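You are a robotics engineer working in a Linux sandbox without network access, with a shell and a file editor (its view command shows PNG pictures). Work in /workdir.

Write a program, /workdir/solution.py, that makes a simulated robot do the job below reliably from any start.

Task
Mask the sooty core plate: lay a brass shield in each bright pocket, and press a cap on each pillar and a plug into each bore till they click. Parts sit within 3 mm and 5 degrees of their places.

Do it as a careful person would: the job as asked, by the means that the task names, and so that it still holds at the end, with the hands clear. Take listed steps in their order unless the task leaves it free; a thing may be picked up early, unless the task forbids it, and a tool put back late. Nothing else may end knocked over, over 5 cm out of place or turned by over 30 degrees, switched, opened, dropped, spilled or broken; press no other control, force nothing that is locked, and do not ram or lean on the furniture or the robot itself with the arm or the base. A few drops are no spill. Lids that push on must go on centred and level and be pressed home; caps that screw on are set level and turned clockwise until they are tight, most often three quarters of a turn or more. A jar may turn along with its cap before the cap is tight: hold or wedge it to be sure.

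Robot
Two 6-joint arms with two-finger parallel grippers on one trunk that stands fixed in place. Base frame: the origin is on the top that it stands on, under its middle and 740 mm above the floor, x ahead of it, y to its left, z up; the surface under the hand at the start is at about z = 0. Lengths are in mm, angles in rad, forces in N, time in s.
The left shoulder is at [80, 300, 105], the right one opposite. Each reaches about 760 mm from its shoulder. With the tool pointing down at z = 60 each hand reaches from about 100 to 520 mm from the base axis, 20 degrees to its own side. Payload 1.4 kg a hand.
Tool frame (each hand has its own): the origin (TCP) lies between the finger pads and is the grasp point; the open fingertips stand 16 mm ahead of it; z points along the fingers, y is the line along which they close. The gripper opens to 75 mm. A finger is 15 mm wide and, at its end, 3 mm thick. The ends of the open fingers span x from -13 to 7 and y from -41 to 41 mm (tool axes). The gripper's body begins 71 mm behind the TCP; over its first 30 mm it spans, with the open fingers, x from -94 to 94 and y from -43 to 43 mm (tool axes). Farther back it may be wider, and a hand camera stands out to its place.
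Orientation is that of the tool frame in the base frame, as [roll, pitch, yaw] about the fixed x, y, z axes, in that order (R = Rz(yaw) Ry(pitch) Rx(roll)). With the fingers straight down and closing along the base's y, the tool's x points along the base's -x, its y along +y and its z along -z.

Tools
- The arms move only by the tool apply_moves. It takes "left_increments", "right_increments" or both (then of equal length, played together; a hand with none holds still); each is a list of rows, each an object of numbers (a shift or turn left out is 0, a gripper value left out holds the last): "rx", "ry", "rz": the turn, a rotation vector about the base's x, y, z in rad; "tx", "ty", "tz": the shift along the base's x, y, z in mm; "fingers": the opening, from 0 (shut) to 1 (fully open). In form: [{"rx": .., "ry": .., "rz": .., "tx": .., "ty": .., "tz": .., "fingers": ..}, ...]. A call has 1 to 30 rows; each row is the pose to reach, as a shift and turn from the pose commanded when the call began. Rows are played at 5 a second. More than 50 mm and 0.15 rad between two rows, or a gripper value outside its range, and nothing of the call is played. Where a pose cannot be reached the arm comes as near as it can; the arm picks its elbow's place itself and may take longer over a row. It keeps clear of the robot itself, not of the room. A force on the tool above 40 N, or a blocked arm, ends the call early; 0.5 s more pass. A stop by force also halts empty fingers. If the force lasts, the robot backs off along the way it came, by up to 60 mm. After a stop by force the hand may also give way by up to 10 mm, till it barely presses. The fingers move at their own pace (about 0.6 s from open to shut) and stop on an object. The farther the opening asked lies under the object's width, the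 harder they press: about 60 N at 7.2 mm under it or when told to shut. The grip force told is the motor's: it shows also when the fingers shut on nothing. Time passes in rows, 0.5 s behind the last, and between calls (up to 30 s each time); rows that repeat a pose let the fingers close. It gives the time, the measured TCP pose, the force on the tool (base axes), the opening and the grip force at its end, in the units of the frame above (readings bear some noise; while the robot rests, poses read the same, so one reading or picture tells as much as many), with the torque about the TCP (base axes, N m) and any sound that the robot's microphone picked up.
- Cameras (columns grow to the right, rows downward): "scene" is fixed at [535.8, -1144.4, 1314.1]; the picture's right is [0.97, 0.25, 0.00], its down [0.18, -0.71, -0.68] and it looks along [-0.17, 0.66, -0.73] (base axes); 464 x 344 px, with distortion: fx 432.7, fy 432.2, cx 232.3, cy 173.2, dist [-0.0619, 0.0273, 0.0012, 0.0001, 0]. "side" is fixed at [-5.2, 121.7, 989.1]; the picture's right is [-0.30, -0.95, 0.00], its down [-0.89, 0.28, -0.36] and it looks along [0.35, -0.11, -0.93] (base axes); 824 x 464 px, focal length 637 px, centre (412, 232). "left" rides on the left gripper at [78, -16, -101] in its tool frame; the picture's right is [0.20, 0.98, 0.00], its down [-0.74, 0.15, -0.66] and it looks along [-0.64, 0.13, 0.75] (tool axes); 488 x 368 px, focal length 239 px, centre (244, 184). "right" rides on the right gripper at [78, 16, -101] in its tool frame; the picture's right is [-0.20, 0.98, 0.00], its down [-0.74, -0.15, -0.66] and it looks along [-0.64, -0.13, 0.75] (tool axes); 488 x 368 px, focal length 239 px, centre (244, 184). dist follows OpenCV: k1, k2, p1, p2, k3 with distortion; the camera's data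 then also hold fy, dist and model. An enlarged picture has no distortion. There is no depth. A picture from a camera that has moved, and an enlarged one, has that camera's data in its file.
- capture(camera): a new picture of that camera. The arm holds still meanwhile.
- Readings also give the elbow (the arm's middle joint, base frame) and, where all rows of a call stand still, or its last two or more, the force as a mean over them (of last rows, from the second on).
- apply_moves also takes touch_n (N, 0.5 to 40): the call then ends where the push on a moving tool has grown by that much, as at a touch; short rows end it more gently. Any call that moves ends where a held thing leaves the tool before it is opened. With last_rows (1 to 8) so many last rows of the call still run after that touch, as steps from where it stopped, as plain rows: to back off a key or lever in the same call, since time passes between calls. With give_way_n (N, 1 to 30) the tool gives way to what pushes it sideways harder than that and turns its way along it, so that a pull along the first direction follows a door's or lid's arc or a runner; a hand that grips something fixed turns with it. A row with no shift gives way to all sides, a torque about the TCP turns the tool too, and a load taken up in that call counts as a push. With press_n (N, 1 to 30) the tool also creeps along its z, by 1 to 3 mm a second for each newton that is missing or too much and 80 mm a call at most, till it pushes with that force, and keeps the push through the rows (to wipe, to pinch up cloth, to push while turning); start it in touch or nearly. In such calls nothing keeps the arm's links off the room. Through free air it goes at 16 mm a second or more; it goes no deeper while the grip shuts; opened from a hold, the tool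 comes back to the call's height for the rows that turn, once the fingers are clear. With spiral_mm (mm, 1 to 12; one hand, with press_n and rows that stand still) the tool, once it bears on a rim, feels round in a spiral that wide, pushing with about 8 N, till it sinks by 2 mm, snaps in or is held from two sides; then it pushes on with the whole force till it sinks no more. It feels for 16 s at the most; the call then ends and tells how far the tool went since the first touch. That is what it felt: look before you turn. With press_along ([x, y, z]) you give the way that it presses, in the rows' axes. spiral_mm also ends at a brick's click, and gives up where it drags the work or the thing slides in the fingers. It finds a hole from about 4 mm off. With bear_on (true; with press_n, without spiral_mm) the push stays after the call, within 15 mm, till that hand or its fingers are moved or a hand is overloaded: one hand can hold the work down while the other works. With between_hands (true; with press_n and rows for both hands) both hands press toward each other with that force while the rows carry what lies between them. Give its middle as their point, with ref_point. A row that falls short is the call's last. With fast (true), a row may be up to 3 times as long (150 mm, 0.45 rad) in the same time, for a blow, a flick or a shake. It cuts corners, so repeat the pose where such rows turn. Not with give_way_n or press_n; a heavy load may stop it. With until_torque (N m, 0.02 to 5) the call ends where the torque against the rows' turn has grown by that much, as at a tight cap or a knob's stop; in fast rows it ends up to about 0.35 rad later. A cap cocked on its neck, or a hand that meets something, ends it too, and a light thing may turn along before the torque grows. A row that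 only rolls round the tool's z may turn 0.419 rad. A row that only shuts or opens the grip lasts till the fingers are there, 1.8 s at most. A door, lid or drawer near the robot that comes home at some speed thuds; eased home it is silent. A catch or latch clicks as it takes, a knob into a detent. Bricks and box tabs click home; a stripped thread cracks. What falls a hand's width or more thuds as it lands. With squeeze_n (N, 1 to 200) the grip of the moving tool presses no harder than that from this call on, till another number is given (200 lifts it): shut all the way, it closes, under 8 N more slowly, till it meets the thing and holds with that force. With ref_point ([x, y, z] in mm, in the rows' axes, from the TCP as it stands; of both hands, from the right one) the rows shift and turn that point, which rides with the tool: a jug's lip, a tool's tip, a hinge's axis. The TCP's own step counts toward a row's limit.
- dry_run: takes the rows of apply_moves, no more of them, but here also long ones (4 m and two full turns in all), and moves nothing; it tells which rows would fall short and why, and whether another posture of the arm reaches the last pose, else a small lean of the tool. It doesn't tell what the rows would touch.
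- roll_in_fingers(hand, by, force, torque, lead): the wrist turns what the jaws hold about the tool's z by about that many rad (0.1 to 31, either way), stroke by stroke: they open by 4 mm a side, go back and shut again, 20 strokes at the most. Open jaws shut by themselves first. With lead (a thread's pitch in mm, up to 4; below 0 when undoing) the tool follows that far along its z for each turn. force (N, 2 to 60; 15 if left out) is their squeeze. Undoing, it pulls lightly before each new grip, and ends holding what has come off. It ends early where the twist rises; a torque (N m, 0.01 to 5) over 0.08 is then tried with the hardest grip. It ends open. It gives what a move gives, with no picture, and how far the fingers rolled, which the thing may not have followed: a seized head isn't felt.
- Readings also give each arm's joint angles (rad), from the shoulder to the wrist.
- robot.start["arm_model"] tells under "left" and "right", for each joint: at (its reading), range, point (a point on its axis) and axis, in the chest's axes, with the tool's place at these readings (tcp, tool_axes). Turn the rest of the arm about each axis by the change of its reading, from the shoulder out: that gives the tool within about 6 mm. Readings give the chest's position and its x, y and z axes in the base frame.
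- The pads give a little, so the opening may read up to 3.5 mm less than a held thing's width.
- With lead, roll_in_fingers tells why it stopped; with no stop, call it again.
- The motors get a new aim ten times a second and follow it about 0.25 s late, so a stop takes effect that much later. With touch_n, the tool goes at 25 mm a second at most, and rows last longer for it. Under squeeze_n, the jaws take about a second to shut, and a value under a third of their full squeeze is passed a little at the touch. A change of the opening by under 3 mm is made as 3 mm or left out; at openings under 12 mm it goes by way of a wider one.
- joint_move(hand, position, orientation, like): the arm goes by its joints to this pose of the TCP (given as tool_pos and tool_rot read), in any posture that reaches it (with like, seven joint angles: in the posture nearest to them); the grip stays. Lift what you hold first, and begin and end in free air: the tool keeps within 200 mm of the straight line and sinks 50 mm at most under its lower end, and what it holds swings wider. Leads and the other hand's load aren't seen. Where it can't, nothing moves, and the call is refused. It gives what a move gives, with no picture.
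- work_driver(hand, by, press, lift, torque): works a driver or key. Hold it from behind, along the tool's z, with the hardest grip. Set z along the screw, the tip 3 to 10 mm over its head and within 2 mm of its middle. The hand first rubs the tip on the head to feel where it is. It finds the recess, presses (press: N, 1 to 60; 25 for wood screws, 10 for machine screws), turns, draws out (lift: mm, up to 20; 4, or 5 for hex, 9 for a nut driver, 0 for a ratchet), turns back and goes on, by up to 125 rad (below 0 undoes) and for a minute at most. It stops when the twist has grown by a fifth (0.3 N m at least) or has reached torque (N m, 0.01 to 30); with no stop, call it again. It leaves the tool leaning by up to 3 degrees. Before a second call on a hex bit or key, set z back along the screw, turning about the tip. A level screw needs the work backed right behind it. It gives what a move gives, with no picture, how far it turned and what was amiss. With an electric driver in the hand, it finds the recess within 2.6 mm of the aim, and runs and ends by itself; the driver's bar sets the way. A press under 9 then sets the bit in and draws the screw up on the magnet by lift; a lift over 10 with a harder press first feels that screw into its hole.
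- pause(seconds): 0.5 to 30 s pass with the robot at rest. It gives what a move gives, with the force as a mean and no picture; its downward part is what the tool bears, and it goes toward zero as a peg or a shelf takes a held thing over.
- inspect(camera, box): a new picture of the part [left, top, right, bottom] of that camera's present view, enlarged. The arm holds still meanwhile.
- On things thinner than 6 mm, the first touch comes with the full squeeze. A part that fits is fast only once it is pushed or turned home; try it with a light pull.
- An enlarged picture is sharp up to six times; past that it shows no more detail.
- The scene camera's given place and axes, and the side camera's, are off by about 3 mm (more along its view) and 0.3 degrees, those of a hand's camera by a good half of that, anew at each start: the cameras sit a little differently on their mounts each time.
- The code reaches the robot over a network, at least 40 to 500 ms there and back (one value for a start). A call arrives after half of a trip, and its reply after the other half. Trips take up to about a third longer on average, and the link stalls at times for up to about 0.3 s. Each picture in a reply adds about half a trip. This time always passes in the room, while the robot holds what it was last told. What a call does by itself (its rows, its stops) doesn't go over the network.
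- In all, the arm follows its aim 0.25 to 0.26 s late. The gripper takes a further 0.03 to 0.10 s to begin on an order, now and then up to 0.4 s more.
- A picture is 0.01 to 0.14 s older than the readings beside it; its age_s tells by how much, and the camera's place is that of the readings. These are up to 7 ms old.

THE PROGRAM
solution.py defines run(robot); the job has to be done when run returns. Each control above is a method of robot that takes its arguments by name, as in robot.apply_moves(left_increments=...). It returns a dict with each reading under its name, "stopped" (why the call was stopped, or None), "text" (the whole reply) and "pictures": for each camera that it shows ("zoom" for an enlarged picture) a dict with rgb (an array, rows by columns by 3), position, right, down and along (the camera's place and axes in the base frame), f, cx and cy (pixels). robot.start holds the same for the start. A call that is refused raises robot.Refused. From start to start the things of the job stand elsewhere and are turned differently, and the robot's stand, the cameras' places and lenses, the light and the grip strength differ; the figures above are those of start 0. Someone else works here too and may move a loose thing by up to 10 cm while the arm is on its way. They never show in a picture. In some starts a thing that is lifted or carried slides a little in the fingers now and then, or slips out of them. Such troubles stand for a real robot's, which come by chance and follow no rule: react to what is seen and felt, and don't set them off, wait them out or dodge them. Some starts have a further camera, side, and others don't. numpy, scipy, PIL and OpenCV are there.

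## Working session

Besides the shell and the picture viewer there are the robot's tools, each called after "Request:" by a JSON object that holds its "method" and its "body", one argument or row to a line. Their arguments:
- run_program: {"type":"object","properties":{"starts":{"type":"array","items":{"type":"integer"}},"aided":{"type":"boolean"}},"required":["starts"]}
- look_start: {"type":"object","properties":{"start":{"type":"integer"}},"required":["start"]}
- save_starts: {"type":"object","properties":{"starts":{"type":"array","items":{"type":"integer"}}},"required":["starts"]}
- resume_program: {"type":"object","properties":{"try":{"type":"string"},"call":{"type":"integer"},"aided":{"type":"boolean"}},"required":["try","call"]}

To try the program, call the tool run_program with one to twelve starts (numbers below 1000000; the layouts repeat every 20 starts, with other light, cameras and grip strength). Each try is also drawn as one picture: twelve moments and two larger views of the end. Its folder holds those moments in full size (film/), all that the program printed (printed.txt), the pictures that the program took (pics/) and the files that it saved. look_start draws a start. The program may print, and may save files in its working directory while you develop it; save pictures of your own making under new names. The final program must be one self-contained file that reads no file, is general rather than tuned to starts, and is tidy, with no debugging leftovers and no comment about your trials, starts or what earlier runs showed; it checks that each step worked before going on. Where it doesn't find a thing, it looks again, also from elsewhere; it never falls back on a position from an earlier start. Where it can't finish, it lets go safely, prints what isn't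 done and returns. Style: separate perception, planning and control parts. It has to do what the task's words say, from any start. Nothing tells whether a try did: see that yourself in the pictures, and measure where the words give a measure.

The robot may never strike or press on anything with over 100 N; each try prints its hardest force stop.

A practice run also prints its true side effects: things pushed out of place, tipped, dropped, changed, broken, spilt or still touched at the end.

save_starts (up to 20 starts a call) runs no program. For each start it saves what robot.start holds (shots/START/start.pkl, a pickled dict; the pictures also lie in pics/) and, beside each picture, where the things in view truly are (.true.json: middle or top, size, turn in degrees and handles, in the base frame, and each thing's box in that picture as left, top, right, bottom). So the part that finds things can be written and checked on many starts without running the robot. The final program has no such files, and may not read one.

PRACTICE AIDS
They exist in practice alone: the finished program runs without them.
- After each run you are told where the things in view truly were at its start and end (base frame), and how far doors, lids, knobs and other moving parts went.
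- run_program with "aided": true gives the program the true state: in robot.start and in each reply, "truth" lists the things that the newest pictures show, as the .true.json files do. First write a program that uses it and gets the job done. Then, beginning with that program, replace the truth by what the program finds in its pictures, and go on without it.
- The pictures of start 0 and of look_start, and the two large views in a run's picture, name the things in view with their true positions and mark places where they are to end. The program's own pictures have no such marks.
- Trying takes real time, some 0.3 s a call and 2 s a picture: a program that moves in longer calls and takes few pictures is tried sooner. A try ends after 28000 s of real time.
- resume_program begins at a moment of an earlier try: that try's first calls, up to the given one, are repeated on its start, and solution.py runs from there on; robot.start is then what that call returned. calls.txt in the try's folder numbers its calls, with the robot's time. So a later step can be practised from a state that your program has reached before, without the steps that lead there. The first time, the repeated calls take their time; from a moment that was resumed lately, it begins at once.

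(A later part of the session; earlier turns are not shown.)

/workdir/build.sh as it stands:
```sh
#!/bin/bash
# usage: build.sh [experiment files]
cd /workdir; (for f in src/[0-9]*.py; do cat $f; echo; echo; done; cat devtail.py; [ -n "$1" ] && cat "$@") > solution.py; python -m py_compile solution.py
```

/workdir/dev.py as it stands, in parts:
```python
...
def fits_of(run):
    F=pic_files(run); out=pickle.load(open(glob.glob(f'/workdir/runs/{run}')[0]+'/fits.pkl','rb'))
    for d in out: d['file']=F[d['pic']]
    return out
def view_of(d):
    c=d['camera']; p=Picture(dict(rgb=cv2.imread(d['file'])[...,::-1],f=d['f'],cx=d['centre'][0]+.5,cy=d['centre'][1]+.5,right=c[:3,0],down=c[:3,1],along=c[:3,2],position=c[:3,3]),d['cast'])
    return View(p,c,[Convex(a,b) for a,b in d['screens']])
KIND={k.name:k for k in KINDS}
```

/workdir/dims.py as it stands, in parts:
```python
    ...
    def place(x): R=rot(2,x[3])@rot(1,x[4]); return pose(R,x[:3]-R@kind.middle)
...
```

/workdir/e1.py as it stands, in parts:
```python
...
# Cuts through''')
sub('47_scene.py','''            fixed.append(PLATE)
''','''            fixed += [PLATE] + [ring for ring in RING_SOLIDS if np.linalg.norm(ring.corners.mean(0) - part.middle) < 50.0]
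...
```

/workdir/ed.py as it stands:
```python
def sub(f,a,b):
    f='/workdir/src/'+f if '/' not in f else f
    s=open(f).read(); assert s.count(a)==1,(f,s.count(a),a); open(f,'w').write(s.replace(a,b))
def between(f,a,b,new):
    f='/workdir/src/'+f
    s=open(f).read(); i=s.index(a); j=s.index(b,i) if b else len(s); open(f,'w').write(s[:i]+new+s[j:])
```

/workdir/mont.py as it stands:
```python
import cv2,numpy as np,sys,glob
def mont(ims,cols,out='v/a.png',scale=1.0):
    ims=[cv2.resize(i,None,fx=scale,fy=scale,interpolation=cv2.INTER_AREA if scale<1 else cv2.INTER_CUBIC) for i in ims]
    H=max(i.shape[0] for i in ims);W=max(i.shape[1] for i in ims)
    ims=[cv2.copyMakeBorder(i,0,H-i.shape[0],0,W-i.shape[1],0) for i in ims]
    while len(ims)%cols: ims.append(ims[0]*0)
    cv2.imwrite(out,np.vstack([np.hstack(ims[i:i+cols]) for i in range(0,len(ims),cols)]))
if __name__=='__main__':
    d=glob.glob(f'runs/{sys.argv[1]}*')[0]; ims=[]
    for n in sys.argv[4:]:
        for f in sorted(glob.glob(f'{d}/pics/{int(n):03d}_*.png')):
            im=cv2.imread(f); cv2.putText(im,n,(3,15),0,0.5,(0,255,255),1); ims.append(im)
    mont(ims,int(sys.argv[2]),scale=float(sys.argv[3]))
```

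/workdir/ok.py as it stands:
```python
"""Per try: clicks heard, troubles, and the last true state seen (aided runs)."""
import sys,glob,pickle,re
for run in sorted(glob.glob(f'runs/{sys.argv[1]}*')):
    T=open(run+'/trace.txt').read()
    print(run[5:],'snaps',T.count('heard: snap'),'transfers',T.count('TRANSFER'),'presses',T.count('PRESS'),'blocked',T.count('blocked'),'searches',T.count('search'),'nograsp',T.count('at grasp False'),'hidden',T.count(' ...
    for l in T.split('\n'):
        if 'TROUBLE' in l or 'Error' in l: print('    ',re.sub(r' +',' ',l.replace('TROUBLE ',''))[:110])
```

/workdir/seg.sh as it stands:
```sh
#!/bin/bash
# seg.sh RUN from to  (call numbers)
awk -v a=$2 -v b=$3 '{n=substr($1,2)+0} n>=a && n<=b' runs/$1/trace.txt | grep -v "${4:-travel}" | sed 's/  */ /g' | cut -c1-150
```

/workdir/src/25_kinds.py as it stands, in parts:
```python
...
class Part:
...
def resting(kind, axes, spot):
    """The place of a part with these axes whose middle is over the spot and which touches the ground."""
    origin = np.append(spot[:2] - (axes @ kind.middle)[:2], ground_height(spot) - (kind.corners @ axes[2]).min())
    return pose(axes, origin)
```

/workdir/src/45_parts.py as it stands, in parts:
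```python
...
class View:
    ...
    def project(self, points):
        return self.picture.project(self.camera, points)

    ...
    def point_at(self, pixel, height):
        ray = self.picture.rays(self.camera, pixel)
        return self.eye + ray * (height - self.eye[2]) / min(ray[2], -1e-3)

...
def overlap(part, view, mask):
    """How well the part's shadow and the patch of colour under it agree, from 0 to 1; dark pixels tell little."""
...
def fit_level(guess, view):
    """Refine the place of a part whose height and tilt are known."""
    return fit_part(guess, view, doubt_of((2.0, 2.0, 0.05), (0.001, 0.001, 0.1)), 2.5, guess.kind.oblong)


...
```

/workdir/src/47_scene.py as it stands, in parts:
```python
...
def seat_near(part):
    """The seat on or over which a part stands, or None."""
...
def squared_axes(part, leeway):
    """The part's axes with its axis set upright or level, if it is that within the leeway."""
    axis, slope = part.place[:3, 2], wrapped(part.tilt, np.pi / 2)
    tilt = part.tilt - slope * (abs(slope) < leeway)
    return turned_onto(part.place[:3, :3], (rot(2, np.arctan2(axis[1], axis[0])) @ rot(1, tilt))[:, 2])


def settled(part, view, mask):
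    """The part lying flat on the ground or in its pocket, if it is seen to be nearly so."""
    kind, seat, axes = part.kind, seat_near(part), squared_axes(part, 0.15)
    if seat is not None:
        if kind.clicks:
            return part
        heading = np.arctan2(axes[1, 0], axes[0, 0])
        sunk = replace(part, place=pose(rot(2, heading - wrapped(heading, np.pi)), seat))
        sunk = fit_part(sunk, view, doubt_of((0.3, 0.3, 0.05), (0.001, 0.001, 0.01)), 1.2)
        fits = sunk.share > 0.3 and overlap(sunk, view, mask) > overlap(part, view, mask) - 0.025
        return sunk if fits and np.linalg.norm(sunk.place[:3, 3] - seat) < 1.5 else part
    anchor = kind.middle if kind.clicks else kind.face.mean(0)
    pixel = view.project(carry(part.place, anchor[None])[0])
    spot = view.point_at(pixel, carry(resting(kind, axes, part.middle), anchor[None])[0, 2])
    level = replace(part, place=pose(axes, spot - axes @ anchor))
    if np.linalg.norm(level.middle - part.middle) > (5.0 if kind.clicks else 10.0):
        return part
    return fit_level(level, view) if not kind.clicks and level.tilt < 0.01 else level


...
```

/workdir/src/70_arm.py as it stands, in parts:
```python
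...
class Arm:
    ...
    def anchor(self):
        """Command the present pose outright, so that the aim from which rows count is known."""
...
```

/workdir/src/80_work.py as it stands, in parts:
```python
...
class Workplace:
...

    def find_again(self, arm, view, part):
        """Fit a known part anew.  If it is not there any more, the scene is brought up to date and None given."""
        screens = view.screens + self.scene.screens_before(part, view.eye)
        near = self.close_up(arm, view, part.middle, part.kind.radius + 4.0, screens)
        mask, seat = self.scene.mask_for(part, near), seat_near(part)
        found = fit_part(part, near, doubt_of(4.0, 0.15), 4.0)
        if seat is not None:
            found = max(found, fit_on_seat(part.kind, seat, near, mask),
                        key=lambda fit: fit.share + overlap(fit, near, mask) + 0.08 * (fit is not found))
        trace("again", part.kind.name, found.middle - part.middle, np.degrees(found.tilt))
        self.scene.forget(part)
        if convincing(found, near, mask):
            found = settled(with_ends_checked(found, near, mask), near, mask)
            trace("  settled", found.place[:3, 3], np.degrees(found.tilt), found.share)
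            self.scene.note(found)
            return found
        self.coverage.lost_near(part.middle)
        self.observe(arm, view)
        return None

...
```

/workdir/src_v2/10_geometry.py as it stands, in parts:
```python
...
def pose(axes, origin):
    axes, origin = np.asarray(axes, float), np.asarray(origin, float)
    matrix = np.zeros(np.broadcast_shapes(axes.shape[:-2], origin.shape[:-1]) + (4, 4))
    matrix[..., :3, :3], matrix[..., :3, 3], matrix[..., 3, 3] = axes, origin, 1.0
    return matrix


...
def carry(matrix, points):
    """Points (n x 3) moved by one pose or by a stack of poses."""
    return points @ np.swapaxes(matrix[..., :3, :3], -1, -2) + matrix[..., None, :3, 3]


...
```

View /workdir/v/a.png

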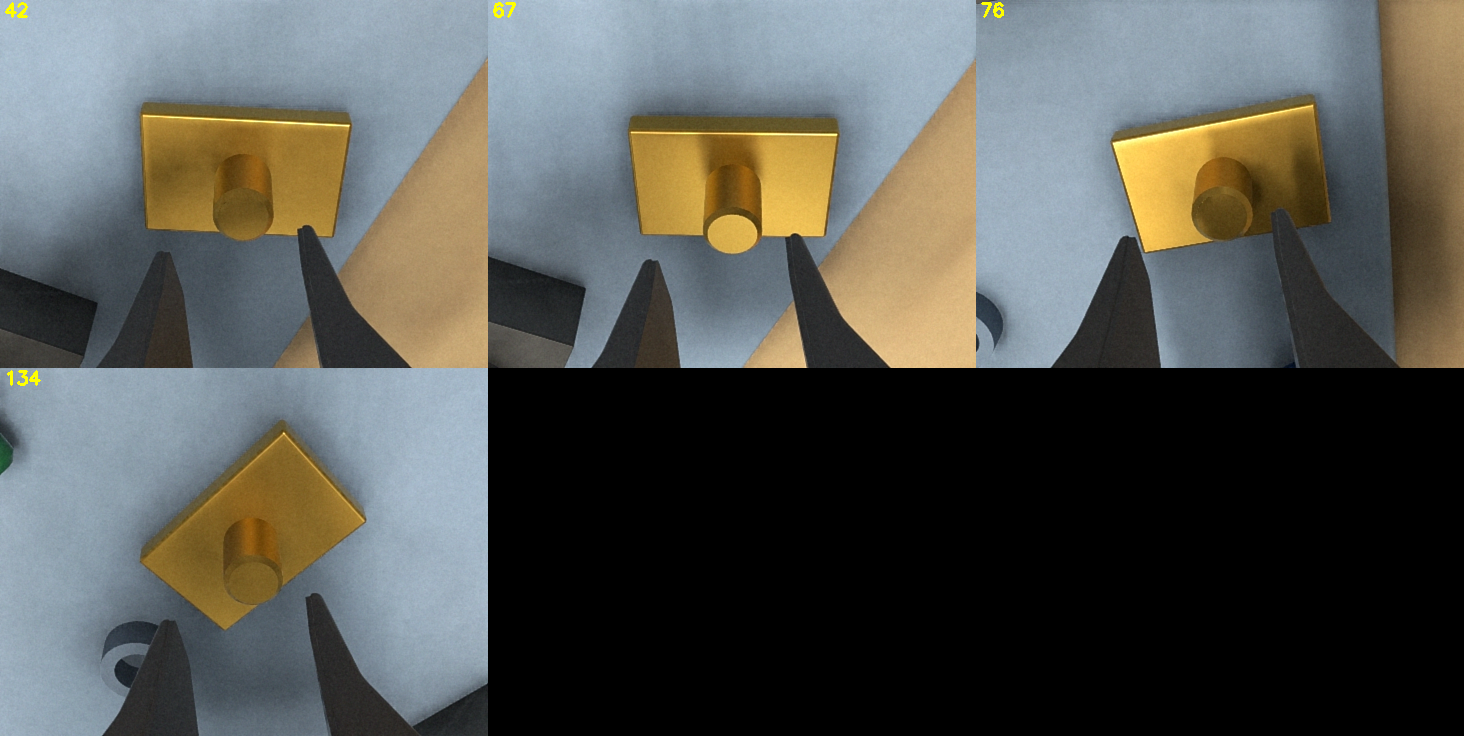

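```bash
cd /workdir && cat > lv1.py <<'EOF'
from dev import *
for run in sorted(glob.glob('runs/01[34]_*')):
    run=run[5:]
    for d in fits_of(run):
        if d['who']!='find_again' or 'shield' not in d['kind']: continue
        k=KIND[d['kind']]; p=Part(k,d['found'],d['share'])
        if seat_near(p) is not None or p.tilt<0.06: continue
        v=view_of(d); mask=v.masks['brass']|v.masks['glare']
        axes=squared_axes(p,0.5); anchor=k.face.mean(0)
        pixel=v.project(carry(p.place,anchor[None])[0]); spot=v.point_at(pixel,carry(resting(k,axes,p.middle),anchor[None])[0,2])
        l=fit_level(replace(p,place=pose(axes,spot-axes@anchor)),v)
        print(run,d['pic'],k.name,'tilt %.1f z %.1f'%(np.degrees(p.tilt),p.place[2,3]),'share %.2f %.2f'%(p.share,l.share),'ov %.3f %.3f'%(overlap(p,v,mask),overlap(l,v,mask)),'move %.1f'%np.linalg.norm(l.middle-p.middle))
EOF
python lv1.py
```

```text
013_start1 31 round shield tilt 7.5 z 13.0 share 0.70 0.74 ov 0.864 0.912 move 3.1
013_start4 28 round shield tilt 7.2 z 13.3 share 0.75 0.76 ov 0.902 0.948 move 3.2
013_start4 42 oblong shield tilt 6.3 z 17.0 share 0.78 0.98 ov 0.839 0.892 move 6.1
013_start5 29 round shield tilt 6.9 z 13.6 share 0.72 0.68 ov 0.868 0.920 move 3.4
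014_start10 36 round shield tilt 7.0 z 13.5 share 0.71 0.67 ov 0.868 0.918 move 3.3
014_start11 42 oblong shield tilt 8.9 z 13.4 share 0.73 0.79 ov 0.845 0.895 move 3.4
014_start11 67 oblong shield tilt 11.0 z 11.4 share 0.74 0.79 ov 0.864 0.939 move 3.1
014_start11 70 oblong shield tilt 9.5 z 13.3 share 0.71 0.81 ov 0.862 0.936 move 3.9
014_start11 76 oblong shield tilt 9.4 z 13.8 share 0.78 0.90 ov 0.870 0.905 move 3.5
014_start11 78 oblong shield tilt 10.5 z 13.3 share 0.78 0.79 ov 0.862 0.931 move 4.1
014_start11 84 oblong shield tilt 10.4 z 13.3 share 0.83 0.85 ov 0.867 0.905 move 3.4
014_start11 86 oblong shield tilt 10.2 z 13.5 share 0.75 0.76 ov 0.863 0.935 move 4.2
014_start11 92 oblong shield tilt 9.5 z 13.6 share 0.78 0.91 ov 0.864 0.899 move 3.4
014_start11 94 oblong shield tilt 10.4 z 13.2 share 0.77 0.79 ov 0.860 0.929 move 4.0
014_start11 100 oblong shield tilt 10.0 z 13.2 share 0.76 0.86 ov 0.863 0.928 move 3.9
014_start11 102 oblong shield tilt 10.1 z 13.6 share 0.75 0.72 ov 0.863 0.934 move 4.3
014_start11 108 oblong shield tilt 9.4 z 13.5 share 0.79 0.93 ov 0.872 0.903 move 3.2
014_start11 110 oblong shield tilt 10.6 z 13.1 share 0.77 0.81 ov 0.861 0.929 move 4.0
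014_start11 116 oblong shield tilt 10.6 z 13.2 share 0.84 0.83 ov 0.868 0.905 move 3.4
014_start11 118 oblong shield tilt 10.1 z 13.6 share 0.76 0.75 ov 0.856 0.929 move 4.3
014_start11 124 oblong shield tilt 9.1 z 13.9 share 0.78 0.91 ov 0.866 0.903 move 3.5
014_start11 126 oblong shield tilt 8.9 z 15.0 share 0.76 0.70 ov 0.831 0.899 move 5.2
014_start11 132 oblong shield tilt 9.3 z 14.3 share 0.81 0.74 ov 0.865 0.906 move 3.9
014_start11 134 oblong shield tilt 6.6 z 17.6 share 0.76 0.95 ov 0.823 0.881 move 7.1
014_start13 46 oblong shield tilt 6.9 z 15.4 share 0.69 0.76 ov 0.861 0.908 move 4.7
014_start17 28 round shield tilt 8.0 z 12.8 share 0.72 0.78 ov 0.878 0.928 move 3.1
014_start4 28 round shield tilt 7.1 z 13.3 share 0.74 0.77 ov 0.907 0.954 move 3.2
014_start4 42 oblong shield tilt 6.4 z 16.8 share 0.78 0.98 ov 0.840 0.891 move 6.0
014_start8 28 round shield tilt 8.1 z 12.6 share 0.75 0.70 ov 0.897 0.928 move 2.4
```

```bash
cd /workdir && python - <<'EOF'
from ed import *
sub('47_scene.py','''    kind, seat, axes = part.kind, seat_near(part), squared_axes(part, 0.15)
''','''    kind, seat = part.kind, seat_near(part)
    axes = squared_axes(part, 0.15 if kind.clicks else 0.3)
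''')
sub('47_scene.py','''    return fit_level(level, view) if not kind.clicks and level.tilt < 0.01 else level
''','''    if kind.clicks or level.tilt > 0.01:
        return level
    level = fit_level(level, view)
    return level if part.tilt < 0.15 or overlap(level, view, mask) > overlap(part, view, mask) - 0.01 else part
''')
EOF
./build.sh && echo built
```

```text
built
```

Request:
{"method": "run_program", "body": {
  "starts": [7,9,12,14,15,16,19,0,2],
  "aided": true
}}

```text
start 7: the program ran to its end; ended at 939 s after 632 calls; force stops 0; side effects: none; picture: runs/015_start7/film.png
truly, at the start (base frame, mm): oblong shield middle [266.0, -104.0, 25.0], turned -172.0 degrees; round shield middle [275.0, 364.0, 25.0], turned -24.0 degrees; pillar cap middle [470.0, 358.0, 24.0], turned 10.0 degrees; pillar cap middle [489.0, -18.0, 24.0], turned -116.0 degrees; pillar cap middle [274.0, 204.0, 24.0], turned -168.0 degrees; wide pillar cap middle [410.0, 255.0, 29.0], turned -34.0 degrees; large bore plug middle [485.0, -166.0, 27.0], turned -91.0 degrees; large bore plug middle [374.0, 369.0, 27.0], turned 24.0 degrees; small bore plug middle [325.0, -109.0, 22.0], turned -54.0 degrees; small bore plug middle [325.0, -159.0, 22.0], turned -156.0 degrees; blue t-shirt middle [343.0, -421.0, 46.0], its own corners (two of the hem, then the upper outer ends) [[386.0, -323.0, 2.0], [367.0, -355.0, 2.0], [303.0, -324.0, 31.0], [317.0, -325.0, 4.0]], the middle of its top edge [322.0, -480.0, 79.0], 12% lying open; sooty core plate middle [372.0, 80.0, 39.0], turned -90.0 degrees; blue kit board middle [372.0, 80.0, 11.0], turned -90.0 degrees; folded blue t-shirt middle [398.0, -694.0, 9.0], turned -91.0 degrees; folded blue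 t-shirt middle [381.0, -699.0, 29.0], turned -89.0 degrees
truly, at the end (base frame, mm): oblong shield middle [372.0, 108.0, 42.0], turned 90.0 degrees; round shield middle [372.0, 52.0, 42.0], turned -152.0 degrees; pillar cap middle [324.0, 160.0, 54.0], turned -1.0 degrees; pillar cap middle [324.0, 0.0, 54.0], turned -49.0 degrees; pillar cap middle [420.0, 160.0, 54.0], turned 76.0 degrees; wide pillar cap middle [420.0, 0.0, 54.0], turned -129.0 degrees; large bore plug middle [372.0, 0.0, 37.0], turned -101.0 degrees; large bore plug middle [372.0, 160.0, 37.0], turned 117.0 degrees; small bore plug middle [322.0, 80.0, 37.0], turned 31.0 degrees; small bore plug middle [422.0, 80.0, 37.0], turned -102.0 degrees; blue t-shirt middle [343.0, -421.0, 46.0], its own corners (two of the hem, then the upper outer ends) [[386.0, -323.0, 2.0], [367.0, -355.0, 2.0], [303.0, -324.0, 31.0], [317.0, -325.0, 4.0]], the middle of its top edge [322.0, -480.0, 79.0], 12% lying open; folded blue t-shirt middle [381.0, -699.0, 29.0], turned -89.0 degrees; folded blue t-shirt middle [398.0, -694.0, 9.0], turned -91.0 degrees; sooty core plate middle [372.0, 80.0, 39.0], turned -90.0 degrees; blue kit board middle [372.0, 80.0, 11.0], turned -90.0 degrees
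All ten parts are seated.
cpu 69

start 9: the program ran to its end; ended at 757 s after 488 calls; force stops 0; side effects: none; picture: runs/015_start9/film.png
truly, at the start (base frame, mm): oblong shield middle [355.0, -232.0, 25.0], turned -43.0 degrees; round shield middle [409.0, 241.0, 25.0], turned -113.0 degrees; pillar cap middle [273.0, 66.0, 24.0], turned -3.0 degrees; pillar cap middle [429.0, -138.0, 24.0], turned -29.0 degrees; pillar cap middle [345.0, 288.0, 24.0], turned 40.0 degrees; wide pillar cap middle [490.0, 171.0, 29.0], turned -41.0 degrees; large bore plug middle [418.0, -193.0, 27.0], turned -70.0 degrees; large bore plug middle [274.0, 130.0, 27.0], turned -102.0 degrees; small bore plug middle [331.0, -176.0, 22.0], turned -15.0 degrees; small bore plug middle [283.0, -209.0, 22.0], turned 74.0 degrees; blue t-shirt middle [343.0, -471.0, 46.0], its own corners (two of the hem, then the upper outer ends) [[386.0, -373.0, 2.0], [367.0, -405.0, 2.0], [303.0, -374.0, 31.0], [317.0, -375.0, 4.0]], the middle of its top edge [322.0, -530.0, 79.0], 12% lying open; sooty core plate middle [372.0, 30.0, 39.0], turned -90.0 degrees; blue kit board middle [372.0, 30.0, 11.0], turned -90.0 degrees
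truly, at the end (base frame, mm): oblong shield middle [372.0, 58.0, 42.0], turned -90.0 degrees; round shield middle [372.0, 2.0, 42.0], turned 35.0 degrees; pillar cap middle [324.0, 110.0, 54.0], turned 104.0 degrees; pillar cap middle [324.0, -50.0, 54.0], turned -102.0 degrees; pillar cap middle [420.0, 110.0, 54.0], turned 37.0 degrees; wide pillar cap middle [420.0, -50.0, 54.0], turned -95.0 degrees; large bore plug middle [372.0, -50.0, 37.0], turned -37.0 degrees; large bore plug middle [372.0, 110.0, 37.0], turned 49.0 degrees; small bore plug middle [322.0, 30.0, 37.0], turned 169.0 degrees; small bore plug middle [422.0, 30.0, 37.0], turned -117.0 degrees; blue t-shirt middle [343.0, -471.0, 46.0], its own corners (two of the hem, then the upper outer ends) [[386.0, -373.0, 2.0], [367.0, -405.0, 2.0], [303.0, -374.0, 31.0], [317.0, -375.0, 4.0]], the middle of its top edge [322.0, -530.0, 79.0], 12% lying open; folded blue t-shirt middle [381.0, -749.0, 29.0], turned -89.0 degrees; folded blue t-shirt middle [398.0, -744.0, 9.0], turned -91.0 degrees
All ten parts are seated.
cpu 52

start 12: the program ran to its end; ended at 769 s after 573 calls; force stops 0; side effects: none; picture: runs/015_start12/film.png
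truly, at the start (base frame, mm): oblong shield middle [213.0, -103.0, 25.0], turned -4.0 degrees; round shield middle [432.0, 192.0, 25.0], turned -166.0 degrees; pillar cap middle [331.0, 220.0, 24.0], turned 1.0 degrees; pillar cap middle [439.0, -207.0, 24.0], turned 91.0 degrees; pillar cap middle [290.0, 153.0, 24.0], turned -7.0 degrees; wide pillar cap middle [406.0, 82.0, 29.0], turned 8.0 degrees; large bore plug middle [409.0, -313.0, 27.0], turned -165.0 degrees; large bore plug middle [216.0, 110.0, 27.0], turned -30.0 degrees; small bore plug middle [284.0, -247.0, 22.0], turned -7.0 degrees; small bore plug middle [239.0, -249.0, 22.0], turned -91.0 degrees; sooty core plate middle [322.0, -70.0, 39.0], turned -90.0 degrees; blue kit board middle [322.0, -70.0, 11.0], turned -90.0 degrees; blue t-shirt middle [293.0, -571.0, 46.0], its own corners (two of the hem, then the upper outer ends) [[336.0, -473.0, 2.0], [317.0, -505.0, 2.0], [253.0, -474.0, 31.0], [267.0, -475.0, 4.0]], the middle of its top edge [272.0, -630.0, 79.0], 12% lying open
truly, at the end (base frame, mm): oblong shield middle [322.0, -42.0, 42.0], turned -90.0 degrees; round shield middle [322.0, -99.0, 42.0], turned 10.0 degrees; pillar cap middle [370.0, 10.0, 54.0], turned 94.0 degrees; pillar cap middle [274.0, -150.0, 54.0], turned -100.0 degrees; pillar cap middle [274.0, 10.0, 54.0], turned -168.0 degrees; wide pillar cap middle [370.0, -150.0, 54.0], turned -121.0 degrees; large bore plug middle [322.0, -150.0, 37.0], turned -52.0 degrees; large bore plug middle [322.0, 10.0, 37.0], turned -21.0 degrees; small bore plug middle [272.0, -70.0, 37.0], turned 146.0 degrees; small bore plug middle [372.0, -70.0, 37.0], turned -153.0 degrees; blue t-shirt middle [293.0, -571.0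, 46.0], its own corners (two of the hem, then the upper outer ends) [[336.0, -473.0, 2.0], [317.0, -505.0, 2.0], [253.0, -474.0, 31.0], [267.0, -475.0, 4.0]], the middle of its top edge [272.0, -630.0, 79.0], 12% lying open; folded blue t-shirt middle [331.0, -849.0, 29.0], turned -89.0 degrees; folded blue t-shirt middle [348.0, -844.0, 9.0], turned -91.0 degrees; sooty core plate middle [322.0, -70.0, 39.0], turned -90.0 degrees; blue kit board middle [322.0, -70.0, 11.0], turned -90.0 degrees
All ten parts are seated.
cpu 76

start 14: the program ran to its end; ended at 870 s after 629 calls; force stops 0; side effects: none; picture: runs/015_start14/film.png
truly, at the start (base frame, mm): oblong shield middle [268.0, -150.0, 25.0], turned -167.0 degrees; round shield middle [326.0, 193.0, 25.0], turned 116.0 degrees; pillar cap middle [468.0, 266.0, 24.0], turned -42.0 degrees; pillar cap middle [482.0, -110.0, 24.0], turned 6.0 degrees; pillar cap middle [258.0, 2.0, 24.0], turned 35.0 degrees; wide pillar cap middle [386.0, 150.0, 29.0], turned 159.0 degrees; large bore plug middle [431.0, -283.0, 27.0], turned -32.0 degrees; large bore plug middle [377.0, 266.0, 27.0], turned 37.0 degrees; small bore plug middle [404.0, -181.0, 22.0], turned -120.0 degrees; small bore plug middle [255.0, -202.0, 22.0], turned 24.0 degrees; blue t-shirt middle [343.0, -521.0, 46.0], its own corners (two of the hem, then the upper outer ends) [[386.0, -423.0, 2.0], [367.0, -455.0, 2.0], [303.0, -424.0, 31.0], [317.0, -425.0, 4.0]], the middle of its top edge [322.0, -580.0, 79.0], 12% lying open; sooty core plate middle [372.0, -20.0, 39.0], turned -90.0 degrees; blue kit board middle [372.0, -20.0, 11.0], turned -90.0 degrees
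truly, at the end (base frame, mm): oblong shield middle [372.0, 8.0, 42.0], turned 91.0 degrees; round shield middle [372.0, -48.0, 42.0], turned -45.0 degrees; pillar cap middle [324.0, -100.0, 54.0], turned 173.0 degrees; pillar cap middle [324.0, 60.0, 54.0], turned 86.0 degrees; pillar cap middle [420.0, 60.0, 54.0], turned 79.0 degrees; wide pillar cap middle [420.0, -100.0, 54.0], turned 130.0 degrees; large bore plug middle [372.0, -100.0, 37.0], turned -11.0 degrees; large bore plug middle [372.0, 60.0, 37.0], turned 151.0 degrees; small bore plug middle [422.0, -20.0, 37.0], turned -28.0 degrees; small bore plug middle [322.0, -20.0, 37.0], turned 169.0 degrees; blue t-shirt middle [343.0, -521.0, 46.0], its own corners (two of the hem, then the upper outer ends) [[386.0, -423.0, 2.0], [367.0, -455.0, 2.0], [303.0, -424.0, 31.0], [317.0, -425.0, 4.0]], the middle of its top edge [322.0, -580.0, 79.0], 12% lying open; folded blue t-shirt middle [381.0, -799.0, 29.0], turned -89.0 degrees; folded blue t-shirt middle [398.0, -794.0, 9.0], turned -91.0 degrees
All ten parts are seated.
cpu 68

start 15: the program ran to its end; ended at 211 s after 209 calls; force stops 0; side effects: mk cap3 is still touched; picture: runs/015_start15/film.png
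truly, at the start (base frame, mm): oblong shield middle [271.0, -228.0, 25.0], turned 41.0 degrees; round shield middle [336.0, 195.0, 25.0], turned 162.0 degrees; pillar cap middle [405.0, 265.0, 24.0], turned 126.0 degrees; pillar cap middle [496.0, -179.0, 24.0], turned -96.0 degrees; pillar cap middle [282.0, 170.0, 24.0], turned -121.0 degrees; wide pillar cap middle [478.0, 161.0, 29.0], turned -90.0 degrees; large bore plug middle [435.0, -252.0, 27.0], turned -147.0 degrees; large bore plug middle [465.0, 270.0, 27.0], turned -16.0 degrees; small bore plug middle [372.0, -168.0, 22.0], turned -170.0 degrees; small bore plug middle [385.0, -296.0, 22.0], turned -155.0 degrees; blue t-shirt middle [343.0, -521.0, 46.0], its own corners (two of the hem, then the upper outer ends) [[386.0, -423.0, 2.0], [367.0, -455.0, 2.0], [303.0, -424.0, 31.0], [317.0, -425.0, 4.0]], the middle of its top edge [322.0, -580.0, 79.0], 12% lying open; sooty core plate middle [372.0, -20.0, 39.0], turned -90.0 degrees; blue kit board middle [372.0, -20.0, 11.0], turned -90.0 degrees
truly, at the end (base frame, mm): oblong shield middle [372.0, 8.0, 42.0], turned -89.0 degrees; round shield middle [372.0, -48.0, 42.0], turned -1.0 degrees; pillar cap middle [405.0, 265.0, 24.0], turned 126.0 degrees; pillar cap middle [496.0, -179.0, 24.0], turned -96.0 degrees; pillar cap middle [282.0, 170.0, 24.0], turned -121.0 degrees; wide pillar cap middle [475.0, 163.0, 59.0], turned -90.0 degrees; large bore plug middle [435.0, -252.0, 27.0], turned -147.0 degrees; large bore plug middle [465.0, 270.0, 27.0], turned -16.0 degrees; small bore plug middle [372.0, -168.0, 22.0], turned -170.0 degrees; small bore plug middle [385.0, -296.0, 22.0], turned -155.0 degrees; blue t-shirt middle [343.0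, -521.0, 46.0], its own corners (two of the hem, then the upper outer ends) [[386.0, -423.0, 2.0], [367.0, -455.0, 2.0], [303.0, -424.0, 31.0], [317.0, -425.0, 4.0]], the middle of its top edge [322.0, -580.0, 79.0], 12% lying open; sooty core plate middle [372.0, -20.0, 39.0], turned -90.0 degrees; blue kit board middle [372.0, -20.0, 11.0], turned -90.0 degrees; folded blue t-shirt middle [381.0, -799.0, 29.0], turned -89.0 degrees; folded blue t-shirt middle [398.0, -794.0, 9.0], turned -91.0 degrees
solution.py:1336: RuntimeWarning: invalid value encountered in cast
  cells = np.clip((points[..., :2] - self.CORNER) / self.CELL + 0.5, 0, np.array(self.CELLS) - 1).astype(np.int32)
 path = plan_path(arm.calibration, self.space(arm), spheres, arm.q, q)
  File "solution.py", line 1378, in plan_path
    slack = space.slack(tools, spheres)
  File "solution.py", line 1353, in slack
    return (self.distance(carry(tools, spheres[:, :3])) - spheres[:, 3]).min(-1)
            ~~~~~~~~~~~~~^^^^^^^^^^^^^^^^^^^^^^^^^^^^^^
  File "solution.py", line 1343, in distance
    squared = np.minimum(squared, aside[cells] + np.maximum(height - np.float32(top), 0.0) ** 2)
                                  ~~~~~^^^^^^^
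IndexError: index -2147483648 is out of bounds for axis 0 with size 860160

cpu 22

start 16: the program ran to its end; ended at 752 s after 608 calls; force stops 0; side effects: none; picture: runs/015_start16/film.png
truly, at the start (base frame, mm): oblong shield middle [305.0, -126.0, 25.0], turned 101.0 degrees; round shield middle [381.0, 366.0, 25.0], turned 113.0 degrees; pillar cap middle [259.0, 268.0, 24.0], turned -2.0 degrees; pillar cap middle [485.0, 160.0, 24.0], turned -32.0 degrees; pillar cap middle [312.0, 265.0, 29.0], turned -90.0 degrees; wide pillar cap middle [491.0, 63.0, 29.0], turned 30.0 degrees; large bore plug middle [416.0, -209.0, 27.0], turned -135.0 degrees; large bore plug middle [261.0, 203.0, 27.0], turned 52.0 degrees; small bore plug middle [359.0, 222.0, 22.0], turned 151.0 degrees; small bore plug middle [276.0, -63.0, 22.0], turned 39.0 degrees; blue t-shirt middle [343.0, -421.0, 46.0], its own corners (two of the hem, then the upper outer ends) [[386.0, -323.0, 2.0], [367.0, -355.0, 2.0], [303.0, -324.0, 31.0], [317.0, -325.0, 4.0]], the middle of its top edge [322.0, -480.0, 79.0], 12% lying open; sooty core plate middle [372.0, 80.0, 39.0], turned -90.0 degrees; blue kit board middle [372.0, 80.0, 11.0], turned -90.0 degrees; folded blue t-shirt middle [398.0, -694.0, 9.0], turned -91.0 degrees; folded blue t-shirt middle [381.0, -699.0, 29.0], turned -89.0 degrees
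truly, at the end (base frame, mm): oblong shield middle [372.0, 108.0, 42.0], turned 90.0 degrees; round shield middle [372.0, 52.0, 42.0], turned 73.0 degrees; pillar cap middle [324.0, 160.0, 54.0], turned -139.0 degrees; pillar cap middle [420.0, 160.0, 54.0], turned 78.0 degrees; pillar cap middle [324.0, 0.0, 54.0], turned -144.0 degrees; wide pillar cap middle [420.0, 0.0, 54.0], turned -9.0 degrees; large bore plug middle [372.0, 0.0, 37.0], turned -132.0 degrees; large bore plug middle [372.0, 160.0, 37.0], turned -29.0 degrees; small bore plug middle [322.0, 80.0, 37.0], turned -177.0 degrees; small bore plug middle [422.0, 80.0, 37.0], turned 73.0 degrees; blue t-shirt middle [343.0, -421.0, 46.0], its own corners (two of the hem, then the upper outer ends) [[386.0, -323.0, 2.0], [367.0, -355.0, 2.0], [303.0, -324.0, 31.0], [317.0, -325.0, 4.0]], the middle of its top edge [322.0, -480.0, 79.0], 12% lying open; folded blue t-shirt middle [381.0, -699.0, 29.0], turned -89.0 degrees; folded blue t-shirt middle [398.0, -694.0, 9.0], turned -91.0 degrees; sooty core plate middle [372.0, 80.0, 39.0], turned -90.0 degrees; blue kit board middle [372.0, 80.0, 11.0], turned -90.0 degrees
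All ten parts are seated.
cpu 68

start 19: the program ran to its end; ended at 669 s after 550 calls; force stops 0; side effects: none; picture: runs/015_start19/film.png
truly, at the start (base frame, mm): oblong shield middle [254.0, 37.0, 25.0], turned -5.0 degrees; round shield middle [417.0, 208.0, 25.0], turned 38.0 degrees; pillar cap middle [481.0, 241.0, 24.0], turned 76.0 degrees; pillar cap middle [379.0, -160.0, 24.0], turned -7.0 degrees; pillar cap middle [264.0, -33.0, 24.0], turned 127.0 degrees; wide pillar cap middle [490.0, 106.0, 29.0], turned 26.0 degrees; large bore plug middle [259.0, -222.0, 27.0], turned -97.0 degrees; large bore plug middle [397.0, 287.0, 27.0], turned 41.0 degrees; small bore plug middle [470.0, -113.0, 22.0], turned -19.0 degrees; small bore plug middle [354.0, -236.0, 22.0], turned 60.0 degrees; blue t-shirt middle [343.0, -521.0, 46.0], its own corners (two of the hem, then the upper outer ends) [[386.0, -423.0, 2.0], [367.0, -455.0, 2.0], [303.0, -424.0, 31.0], [317.0, -425.0, 4.0]], the middle of its top edge [322.0, -580.0, 79.0], 12% lying open; sooty core plate middle [372.0, -20.0, 39.0], turned -90.0 degrees; blue kit board middle [372.0, -20.0, 11.0], turned -90.0 degrees
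truly, at the end (base frame, mm): oblong shield middle [372.0, 8.0, 42.0], turned 90.0 degrees; round shield middle [372.0, -48.0, 42.0], turned -135.0 degrees; pillar cap middle [420.0, 60.0, 54.0], turned 64.0 degrees; pillar cap middle [324.0, 60.0, 54.0], turned -151.0 degrees; pillar cap middle [324.0, -100.0, 54.0], turned 137.0 degrees; wide pillar cap middle [420.0, -100.0, 54.0], turned 10.0 degrees; large bore plug middle [372.0, -100.0, 37.0], turned -35.0 degrees; large bore plug middle [372.0, 60.0, 37.0], turned 22.0 degrees; small bore plug middle [422.0, -20.0, 37.0], turned -109.0 degrees; small bore plug middle [322.0, -20.0, 37.0], turned 164.0 degrees; blue t-shirt middle [343.0, -521.0, 46.0], its own corners (two of the hem, then the upper outer ends) [[386.0, -423.0, 2.0], [367.0, -455.0, 2.0], [303.0, -424.0, 31.0], [317.0, -425.0, 4.0]], the middle of its top edge [322.0, -580.0, 79.0], 12% lying open; folded blue t-shirt middle [381.0, -799.0, 29.0], turned -89.0 degrees; folded blue t-shirt middle [398.0, -794.0, 9.0], turned -91.0 degrees
All ten parts are seated.
cpu 57

start 0: the program ran to its end; ended at 816 s after 643 calls; force stops 0; side effects: none; picture: runs/015_start0/film.png
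truly, at the start (base frame, mm): oblong shield middle [420.0, -321.0, 25.0], turned 122.0 degrees; round shield middle [277.0, 240.0, 25.0], turned -65.0 degrees; pillar cap middle [433.0, 209.0, 24.0], turned -169.0 degrees; pillar cap middle [496.0, 55.0, 24.0], turned -74.0 degrees; pillar cap middle [397.0, 282.0, 24.0], turned 2.0 degrees; wide pillar cap middle [352.0, 123.0, 29.0], turned -102.0 degrees; large bore plug middle [281.0, -165.0, 27.0], turned -93.0 degrees; large bore plug middle [286.0, 137.0, 27.0], turned -38.0 degrees; small bore plug middle [332.0, -162.0, 22.0], turned 89.0 degrees; small bore plug middle [361.0, -303.0, 22.0], turned 136.0 degrees; blue t-shirt middle [343.0, -521.0, 46.0], its own corners (two of the hem, then the upper outer ends) [[386.0, -423.0, 2.0], [367.0, -455.0, 2.0], [303.0, -424.0, 31.0], [317.0, -425.0, 4.0]], the middle of its top edge [322.0, -580.0, 79.0], 12% lying open; sooty core plate middle [372.0, -20.0, 39.0], turned -90.0 degrees; blue kit board middle [372.0, -20.0, 11.0], turned -90.0 degrees
truly, at the end (base frame, mm): oblong shield middle [372.0, 8.0, 42.0], turned -90.0 degrees; round shield middle [372.0, -47.0, 42.0], turned 119.0 degrees; pillar cap middle [324.0, -100.0, 54.0], turned 147.0 degrees; pillar cap middle [324.0, 60.0, 54.0], turned 48.0 degrees; pillar cap middle [420.0, 60.0, 54.0], turned 63.0 degrees; wide pillar cap middle [420.0, -100.0, 54.0], turned -55.0 degrees; large bore plug middle [372.0, -100.0, 37.0], turned 139.0 degrees; large bore plug middle [372.0, 60.0, 37.0], turned -35.0 degrees; small bore plug middle [322.0, -20.0, 37.0], turned 163.0 degrees; small bore plug middle [422.0, -20.0, 37.0], turned 42.0 degrees; blue t-shirt middle [343.0, -521.0, 46.0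], its own corners (two of the hem, then the upper outer ends) [[386.0, -423.0, 2.0], [367.0, -455.0, 2.0], [303.0, -424.0, 31.0], [317.0, -425.0, 4.0]], the middle of its top edge [322.0, -580.0, 79.0], 12% lying open; folded blue t-shirt middle [381.0, -799.0, 29.0], turned -89.0 degrees; folded blue t-shirt middle [398.0, -794.0, 9.0], turned -91.0 degrees
All ten parts are seated.
cpu 69

start 2: the program ran to its end; ended at 719 s after 565 calls; force stops 0; side effects: none; picture: runs/015_start2/film.png
truly, at the start (base frame, mm): oblong shield middle [300.0, -244.0, 25.0], turned 91.0 degrees; round shield middle [368.0, 266.0, 25.0], turned 68.0 degrees; pillar cap middle [277.0, 208.0, 24.0], turned -154.0 degrees; pillar cap middle [487.0, -121.0, 24.0], turned 178.0 degrees; pillar cap middle [463.0, 266.0, 24.0], turned 40.0 degrees; wide pillar cap middle [492.0, 140.0, 29.0], turned -16.0 degrees; large bore plug middle [284.0, -162.0, 27.0], turned -133.0 degrees; large bore plug middle [312.0, 250.0, 27.0], turned -90.0 degrees; small bore plug middle [356.0, -196.0, 22.0], turned -150.0 degrees; small bore plug middle [377.0, -280.0, 22.0], turned 168.0 degrees; blue t-shirt middle [343.0, -521.0, 46.0], its own corners (two of the hem, then the upper outer ends) [[386.0, -423.0, 2.0], [367.0, -455.0, 2.0], [303.0, -424.0, 31.0], [317.0, -425.0, 4.0]], the middle of its top edge [322.0, -580.0, 79.0], 12% lying open; sooty core plate middle [372.0, -20.0, 39.0], turned -90.0 degrees; blue kit board middle [372.0, -20.0, 11.0], turned -90.0 degrees
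truly, at the end (base frame, mm): oblong shield middle [372.0, 8.0, 42.0], turned 90.0 degrees; round shield middle [372.0, -49.0, 42.0], turned -128.0 degrees; pillar cap middle [324.0, 60.0, 54.0], turned 45.0 degrees; pillar cap middle [324.0, -100.0, 54.0], turned 131.0 degrees; pillar cap middle [420.0, 60.0, 54.0], turned 98.0 degrees; wide pillar cap middle [420.0, -100.0, 54.0], turned -37.0 degrees; large bore plug middle [372.0, -100.0, 37.0], turned -53.0 degrees; large bore plug middle [372.0, 60.0, 37.0], turned -52.0 degrees; small bore plug middle [322.0, -20.0, 37.0], turned 159.0 degrees; small bore plug middle [422.0, -20.0, 37.0], turned -169.0 degrees; blue t-shirt middle [343.0, -521.0, 46.0], its own corners (two of the hem, then the upper outer ends) [[386.0, -423.0, 2.0], [367.0, -455.0, 2.0], [303.0, -424.0, 31.0], [317.0, -425.0, 4.0]], the middle of its top edge [322.0, -580.0, 79.0], 12% lying open; folded blue t-shirt middle [381.0, -799.0, 29.0], turned -89.0 degrees; folded blue t-shirt middle [398.0, -794.0, 9.0], turned -91.0 degrees
All ten parts are seated.
cpu 64
```

```bash
cd /workdir && python ok.py 015; tail -45 runs/015_start15/trace.txt | cut -c1-220; grep -n "TRANSFER" runs/015_start15/trace.txt | cut -c1-220
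```

```text
015_start0 snaps 8 transfers 16 presses 8 blocked 2 searches 1 nograsp 0 hidden 0
     [96 p47 t122] apply_moves stopped in row 5 (right hand): the held thing left the tool; the commanded pose is n
     [141 p65 t176] apply_moves stopped in row 5 (right hand): the held thing left the tool; the commanded pose is 
     [522 p219 t661] the small plug does not show in the fingers as it should
     [526 p219 t674] apply_moves stopped in row 10 (right hand): the held thing left the tool; the commanded pose i
015_start12 snaps 8 transfers 20 presses 8 blocked 0 searches 0 nograsp 0 hidden 0
     [165 p80 t214] the cap is not where it was
     [265 p120 t358] the cap is not where it was
     [419 p185 t548] the small plug lies otherwise than was thought
     [426 p189 t557] the small plug is not where it was
     [432 p192 t566] the small plug lies otherwise than was thought
     [439 p196 t576] the small plug is not where it was
     [445 p199 t585] the small plug lies otherwise than was thought
     [452 p203 t594] the small plug is not where it was
015_start14 snaps 8 transfers 14 presses 9 blocked 2 searches 8 nograsp 0 hidden 0
     [502 p219 t694] the small plug does not show in the fingers as it should
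     [542 p235 t744] the small plug does not show in the fingers as it should
     [605 p256 t831] the small plug has not gone home
015_start15 snaps 0 transfers 3 presses 0 blocked 3 searches 0 nograsp 0 hidden 0
     IndexError: index -2147483648 is out of bounds for axis 0 with size 860160
015_start16 snaps 8 transfers 15 presses 8 blocked 0 searches 5 nograsp 0 hidden 0
     [207 p98 t234] the cap is not where it was
     [514 p221 t618] the small plug lies otherwise than was thought
015_start19 snaps 8 transfers 12 presses 9 blocked 0 searches 0 nograsp 0 hidden 0
     [363 p157 t435] the large plug has not gone home
015_start2 snaps 8 transfers 13 presses 8 blocked 0 searches 2 nograsp 0 hidden 0
015_start7 snaps 8 transfers 15 presses 8 blocked 2 searches 1 nograsp 0 hidden 0
     [73 p43 t111] the oblong shield is not where it was
     [186 p88 t272] apply_moves stopped in row 5 (left hand): the held thing left the tool; the commanded pose is n
     [450 p192 t673] apply_moves stopped in row 6 (left hand): the held thing left the tool; the commanded pose is 
015_start9 snaps 8 transfers 10 presses 8 blocked 0 searches 0 nograsp 0 hidden 0
[203 p71 t205] again wide cap [-0.17 -0.13  0.19] 0.49
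[203 p71 t205]   fit 0.79 0.95
[203 p71 t205]   settled [106.69 180.8   12.  ] 0.00 0.79
[205 p71 t208] at grasp True [ 1.05 -0.66  0.28 -0.   -0.01  0.  ]
[206 p71 t210] shut 29.20 28.90
[208 p72 t211] look left 0.97 32.87 [-0.37 -0.43 -0.36]
[209 p73 t211] load [-0.64 -0.18 -0.44] [-0.06 -0.28 -0.16] gap 29.20
[209 p73 t211]   fit 0.84 0.98
[209 p73 t211] Traceback (most recent call last):
  File "solution.py", line 2519, in run
    try: globals().get('experiment', _run)(ROB)
         ~~~~~~~~~~~~~~~~~~~~~~~~~~~~~~~~~^^^^^
  File "solution.py", line 2485, in run
    job.do()
    ~~~~~~^^
  File "solution.py", line 2468, in do
    if not self.step():
           ~~~~~~~~~^^
  File "solution.py", line 2422, in step
    self.advance(self.kind)
    ~~~~~~~~~~~~^^^^^^^^^^^
  File "solution.py", line 2396, in advance
    self.transfer(transfer)
    ~~~~~~~~~~~~~^^^^^^^^^^
  File "solution.py", line 2284, in transfer
    self.put_on_seat(arm, transfer)
    ~~~~~~~~~~~~~~~~^^^^^^^^^^^^^^^
  File "solution.py", line 2262, in put_on_seat
    self.hover(arm, over(seat, kind.entry), SEAT_HOVER)
    ~~~~~~~~~~^^^^^^^^^^^^^^^^^^^^^^^^^^^^^^^^^^^^^^^^^
  File "solution.py", line 2101, in hover
    self.travel(arm, arm.readings_for(shifted(tool, height * UP)), gap)
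    ~~~~~~~~~~~^^^^^^^^^^^^^^^^^^^^^^^^^^^^^^^^^^^^^^^^^^^^^^^^^^^^^^^^
  File "solution.py", line 1896, in travel
    path = plan_path(arm.calibration, self.space(arm), spheres, arm.q, q)
  File "solution.py", line 1378, in plan_path
    slack = space.slack(tools, spheres)
  File "solution.py", line 1353, in slack
    return (self.distance(carry(tools, spheres[:, :3])) - spheres[:, 3]).min(-1)
            ~~~~~~~~~~~~~^^^^^^^^^^^^^^^^^^^^^^^^^^^^^^
  File "solution.py", line 1343, in distance
    squared = np.minimum(squared, aside[cells] + np.maximum(height - np.float32(top), 0.0) ** 2)
                                  ~~~~~^^^^^^^
IndexError: index -2147483648 is out of bounds for axis 0 with size 860160

36:[38 p26 t46] TRANSFER round shield left 2.58 from [-34.18 214.96  24.49] 0.01 lean -5.00 -5.00 to [  0. -28.  30.] [  0.11 -27.94  58.05] 
66:[73 p40 t85] TRANSFER oblong shield right 2.33 from [ -99.72 -210.86   24.5 ] 0.00 lean -0.00 -0.00 to [ 0. 28. 30.] [-0.5  28.87 58.  ] 
119:[199 p69 t196] TRANSFER wide cap left 2.83 from [106.69 180.82  28.63] 0.00 lean 25.00 25.00 to [ 48.  -80.   37.1] [ 43.56 -77.43  83.74] 
```

```bash
cd /workdir && ./seg.sh 015_start12 395 480 "travel\|look " | cut -c1-200
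```

```text
[400 p177 t526] again large plug [-0.15 0.45 1.02] 1.40
[400 p177 t526] fit 0.60 0.98
[400 p177 t526] settled [ -0.23 -79.89 28.02] 1.40 0.60
[400 p177 t526] PRESS large plug right 0.49 39.00 -0.00
[404 p180 t528] again large plug [-0.05 -0.03 -0.18] 1.80
[404 p180 t528] fit 0.58 0.98
[404 p180 t528] settled [ -0.41 -79.93 27.84] 1.80 0.58
[407 p180 t534] held [-0.65 -0.92 -0.24] 25.40 56.00
[408 p180 t535] press 9.00 [ 0.01 -1.49 32.59] [-0.3 1.1 9.3]
[409 p180 t537] press 15.00 [ 0.03 -1.59 29.99] [ 1.3 1.7 15.3]
[410 p180 t538] reply None heard: snap
[410 p180 t538] press 21.00 [ 0.17 -1.79 25.22] [ 2. 2.1 21.6]
[416 p183 t542] again large plug [ 0.13 0.02 -6.17] 1.55
[416 p183 t542] fit 0.60 0.97
[416 p183 t542] settled [ -0.24 -79.97 21.67] 1.55 0.60
[416 p183 t542] pressed [-0.24 0.03 -0.33]
[416 p183 t542] TRANSFER small plug right 5.51 from [ -37.58 -177.85 22.46] 90.00 lean 45.00 -40.00 to [-50. 0. 22.] [-54. 4. 59.3] 
[419 p185 t548] again small plug [ 0.31 3.51 -0.26] 90.37
[419 p185 t548] fit 0.62 0.84
[419 p185 t548] settled [ -65.39 -170.88 22.47] 90.00 0.60
[419 p185 t548] TROUBLE the small plug lies otherwise than was thought
[422 p186 t552] TRANSFER small plug right 4.68 from [ -51. -172.63 22.47] 90.00 lean -30.00 60.00 to [-50. 0. 22.] [-57.93 -4.58 55.13] 
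[425 p188 t557] again small plug [-0.12 -0.11 0.35] 89.30
[425 p188 t557] fit 0.46 0.60
[426 p189 t557] identify small plug [ -37.31 -174.45 22.32] 90.44 True
[426 p189 t557] fit 0.79 0.95
[426 p189 t557] TROUBLE the small plug is not where it was
[429 p190 t561] TRANSFER small plug right 5.85 from [ -37.33 -174.43 22.5 ] 90.00 lean 50.00 -40.00 to [-50. 0. 22.] [-54. 4. 59.3] 
[432 p192 t566] again small plug [ 0.68 -0.04 -0.44] 90.75
[432 p192 t566] fit 0.55 0.83
[432 p192 t566] settled [ -65.71 -170.83 22.47] 90.00 0.57
[432 p192 t566] TROUBLE the small plug lies otherwise than was thought
[435 p193 t570] TRANSFER small plug right 5.48 from [ -51.31 -172.54 22.47] 90.00 lean -30.00 60.00 to [-50. 0. 22.] [-57.93 -4.58 55.13] 
[438 p195 t576] again small plug [ 0.2 -0.24 0.2 ] 89.35
[438 p195 t576] fit 0.44 0.60
[439 p196 t576] identify small plug [ -37.34 -174.47 22.51] 90.25 True
[439 p196 t576] fit 0.79 0.94
[439 p196 t576] TROUBLE the small plug is not where it was
[442 p197 t579] TRANSFER small plug right 6.65 from [ -37.34 -174.47 22.47] 90.00 lean 50.00 -40.00 to [-50. 0. 22.] [-54. 4. 59.3] 
[445 p199 t585] again small plug [ 1.17 -0.12 -0.51] 92.04
[445 p199 t585] fit 0.57 0.83
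[445 p199 t585] settled [ -65.92 -170.99 22.48] 90.00 0.57
[445 p199 t585] TROUBLE the small plug lies otherwise than was thought
[448 p200 t589] TRANSFER small plug right 6.28 from [ -51.52 -172.62 22.48] 90.00 lean -30.00 60.00 to [-50. 0. 22.] [-57.93 -4.58 55.13] 
[451 p202 t594] again small plug [ 0.43 -0.15 0.1 ] 88.82
[451 p202 t594] fit 0.44 0.60
[452 p203 t594] identify small plug [ -37.35 -174.48 22.34] 90.39 True
[452 p203 t594] fit 0.80 0.94
[452 p203 t594] TROUBLE the small plug is not where it was
[455 p204 t598] TRANSFER small plug right 6.91 from [ -81.56 -184.74 19.24] 91.19 lean 0.00 -0.00 to None [ 87.54 -209.18 34.5 ] 
[458 p206 t604] again small plug [0.56 5.23 2.44] 90.89
[458 p206 t604] fit 0.70 0.97
[458 p206 t604] settled [ -81.44 -193.56 22.5 ] 90.00 0.70
[462 p206 t610] at grasp True [-0.22 0.35 0.67 0. -0. 0. ]
[463 p206 t612] shut 18.90 26.90
[466 p208 t613] load [0.04 0.02 0.36] [ 0.19 -1.13 0.02] gap 18.90
[466 p208 t613] fit 0.84 0.94
[470 p210 t623] load [0.01 0.02 0. ] [-0.07 -0.07 -0.16] gap 18.90
[470 p210 t623] fit 0.83 0.96
[472 p210 t627] down [ 1.5 0.46 1.1 0. -0.01 -0. ]
[477 p212 t631] again small plug [-0.2 0.31 -0.62] 91.13
[477 p212 t631] fit 0.78 0.96
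[477 p212 t631] settled [ 91.65 -187.36 22.5 ] 90.00 0.78
[477 p212 t631] TRANSFER small plug right 4.09 from [ 87.89 -201.36 22.5 ] 90.00 lean -35.00 55.00 to [50. 0. 22.] [41.53 -2.27 55.92] 
```

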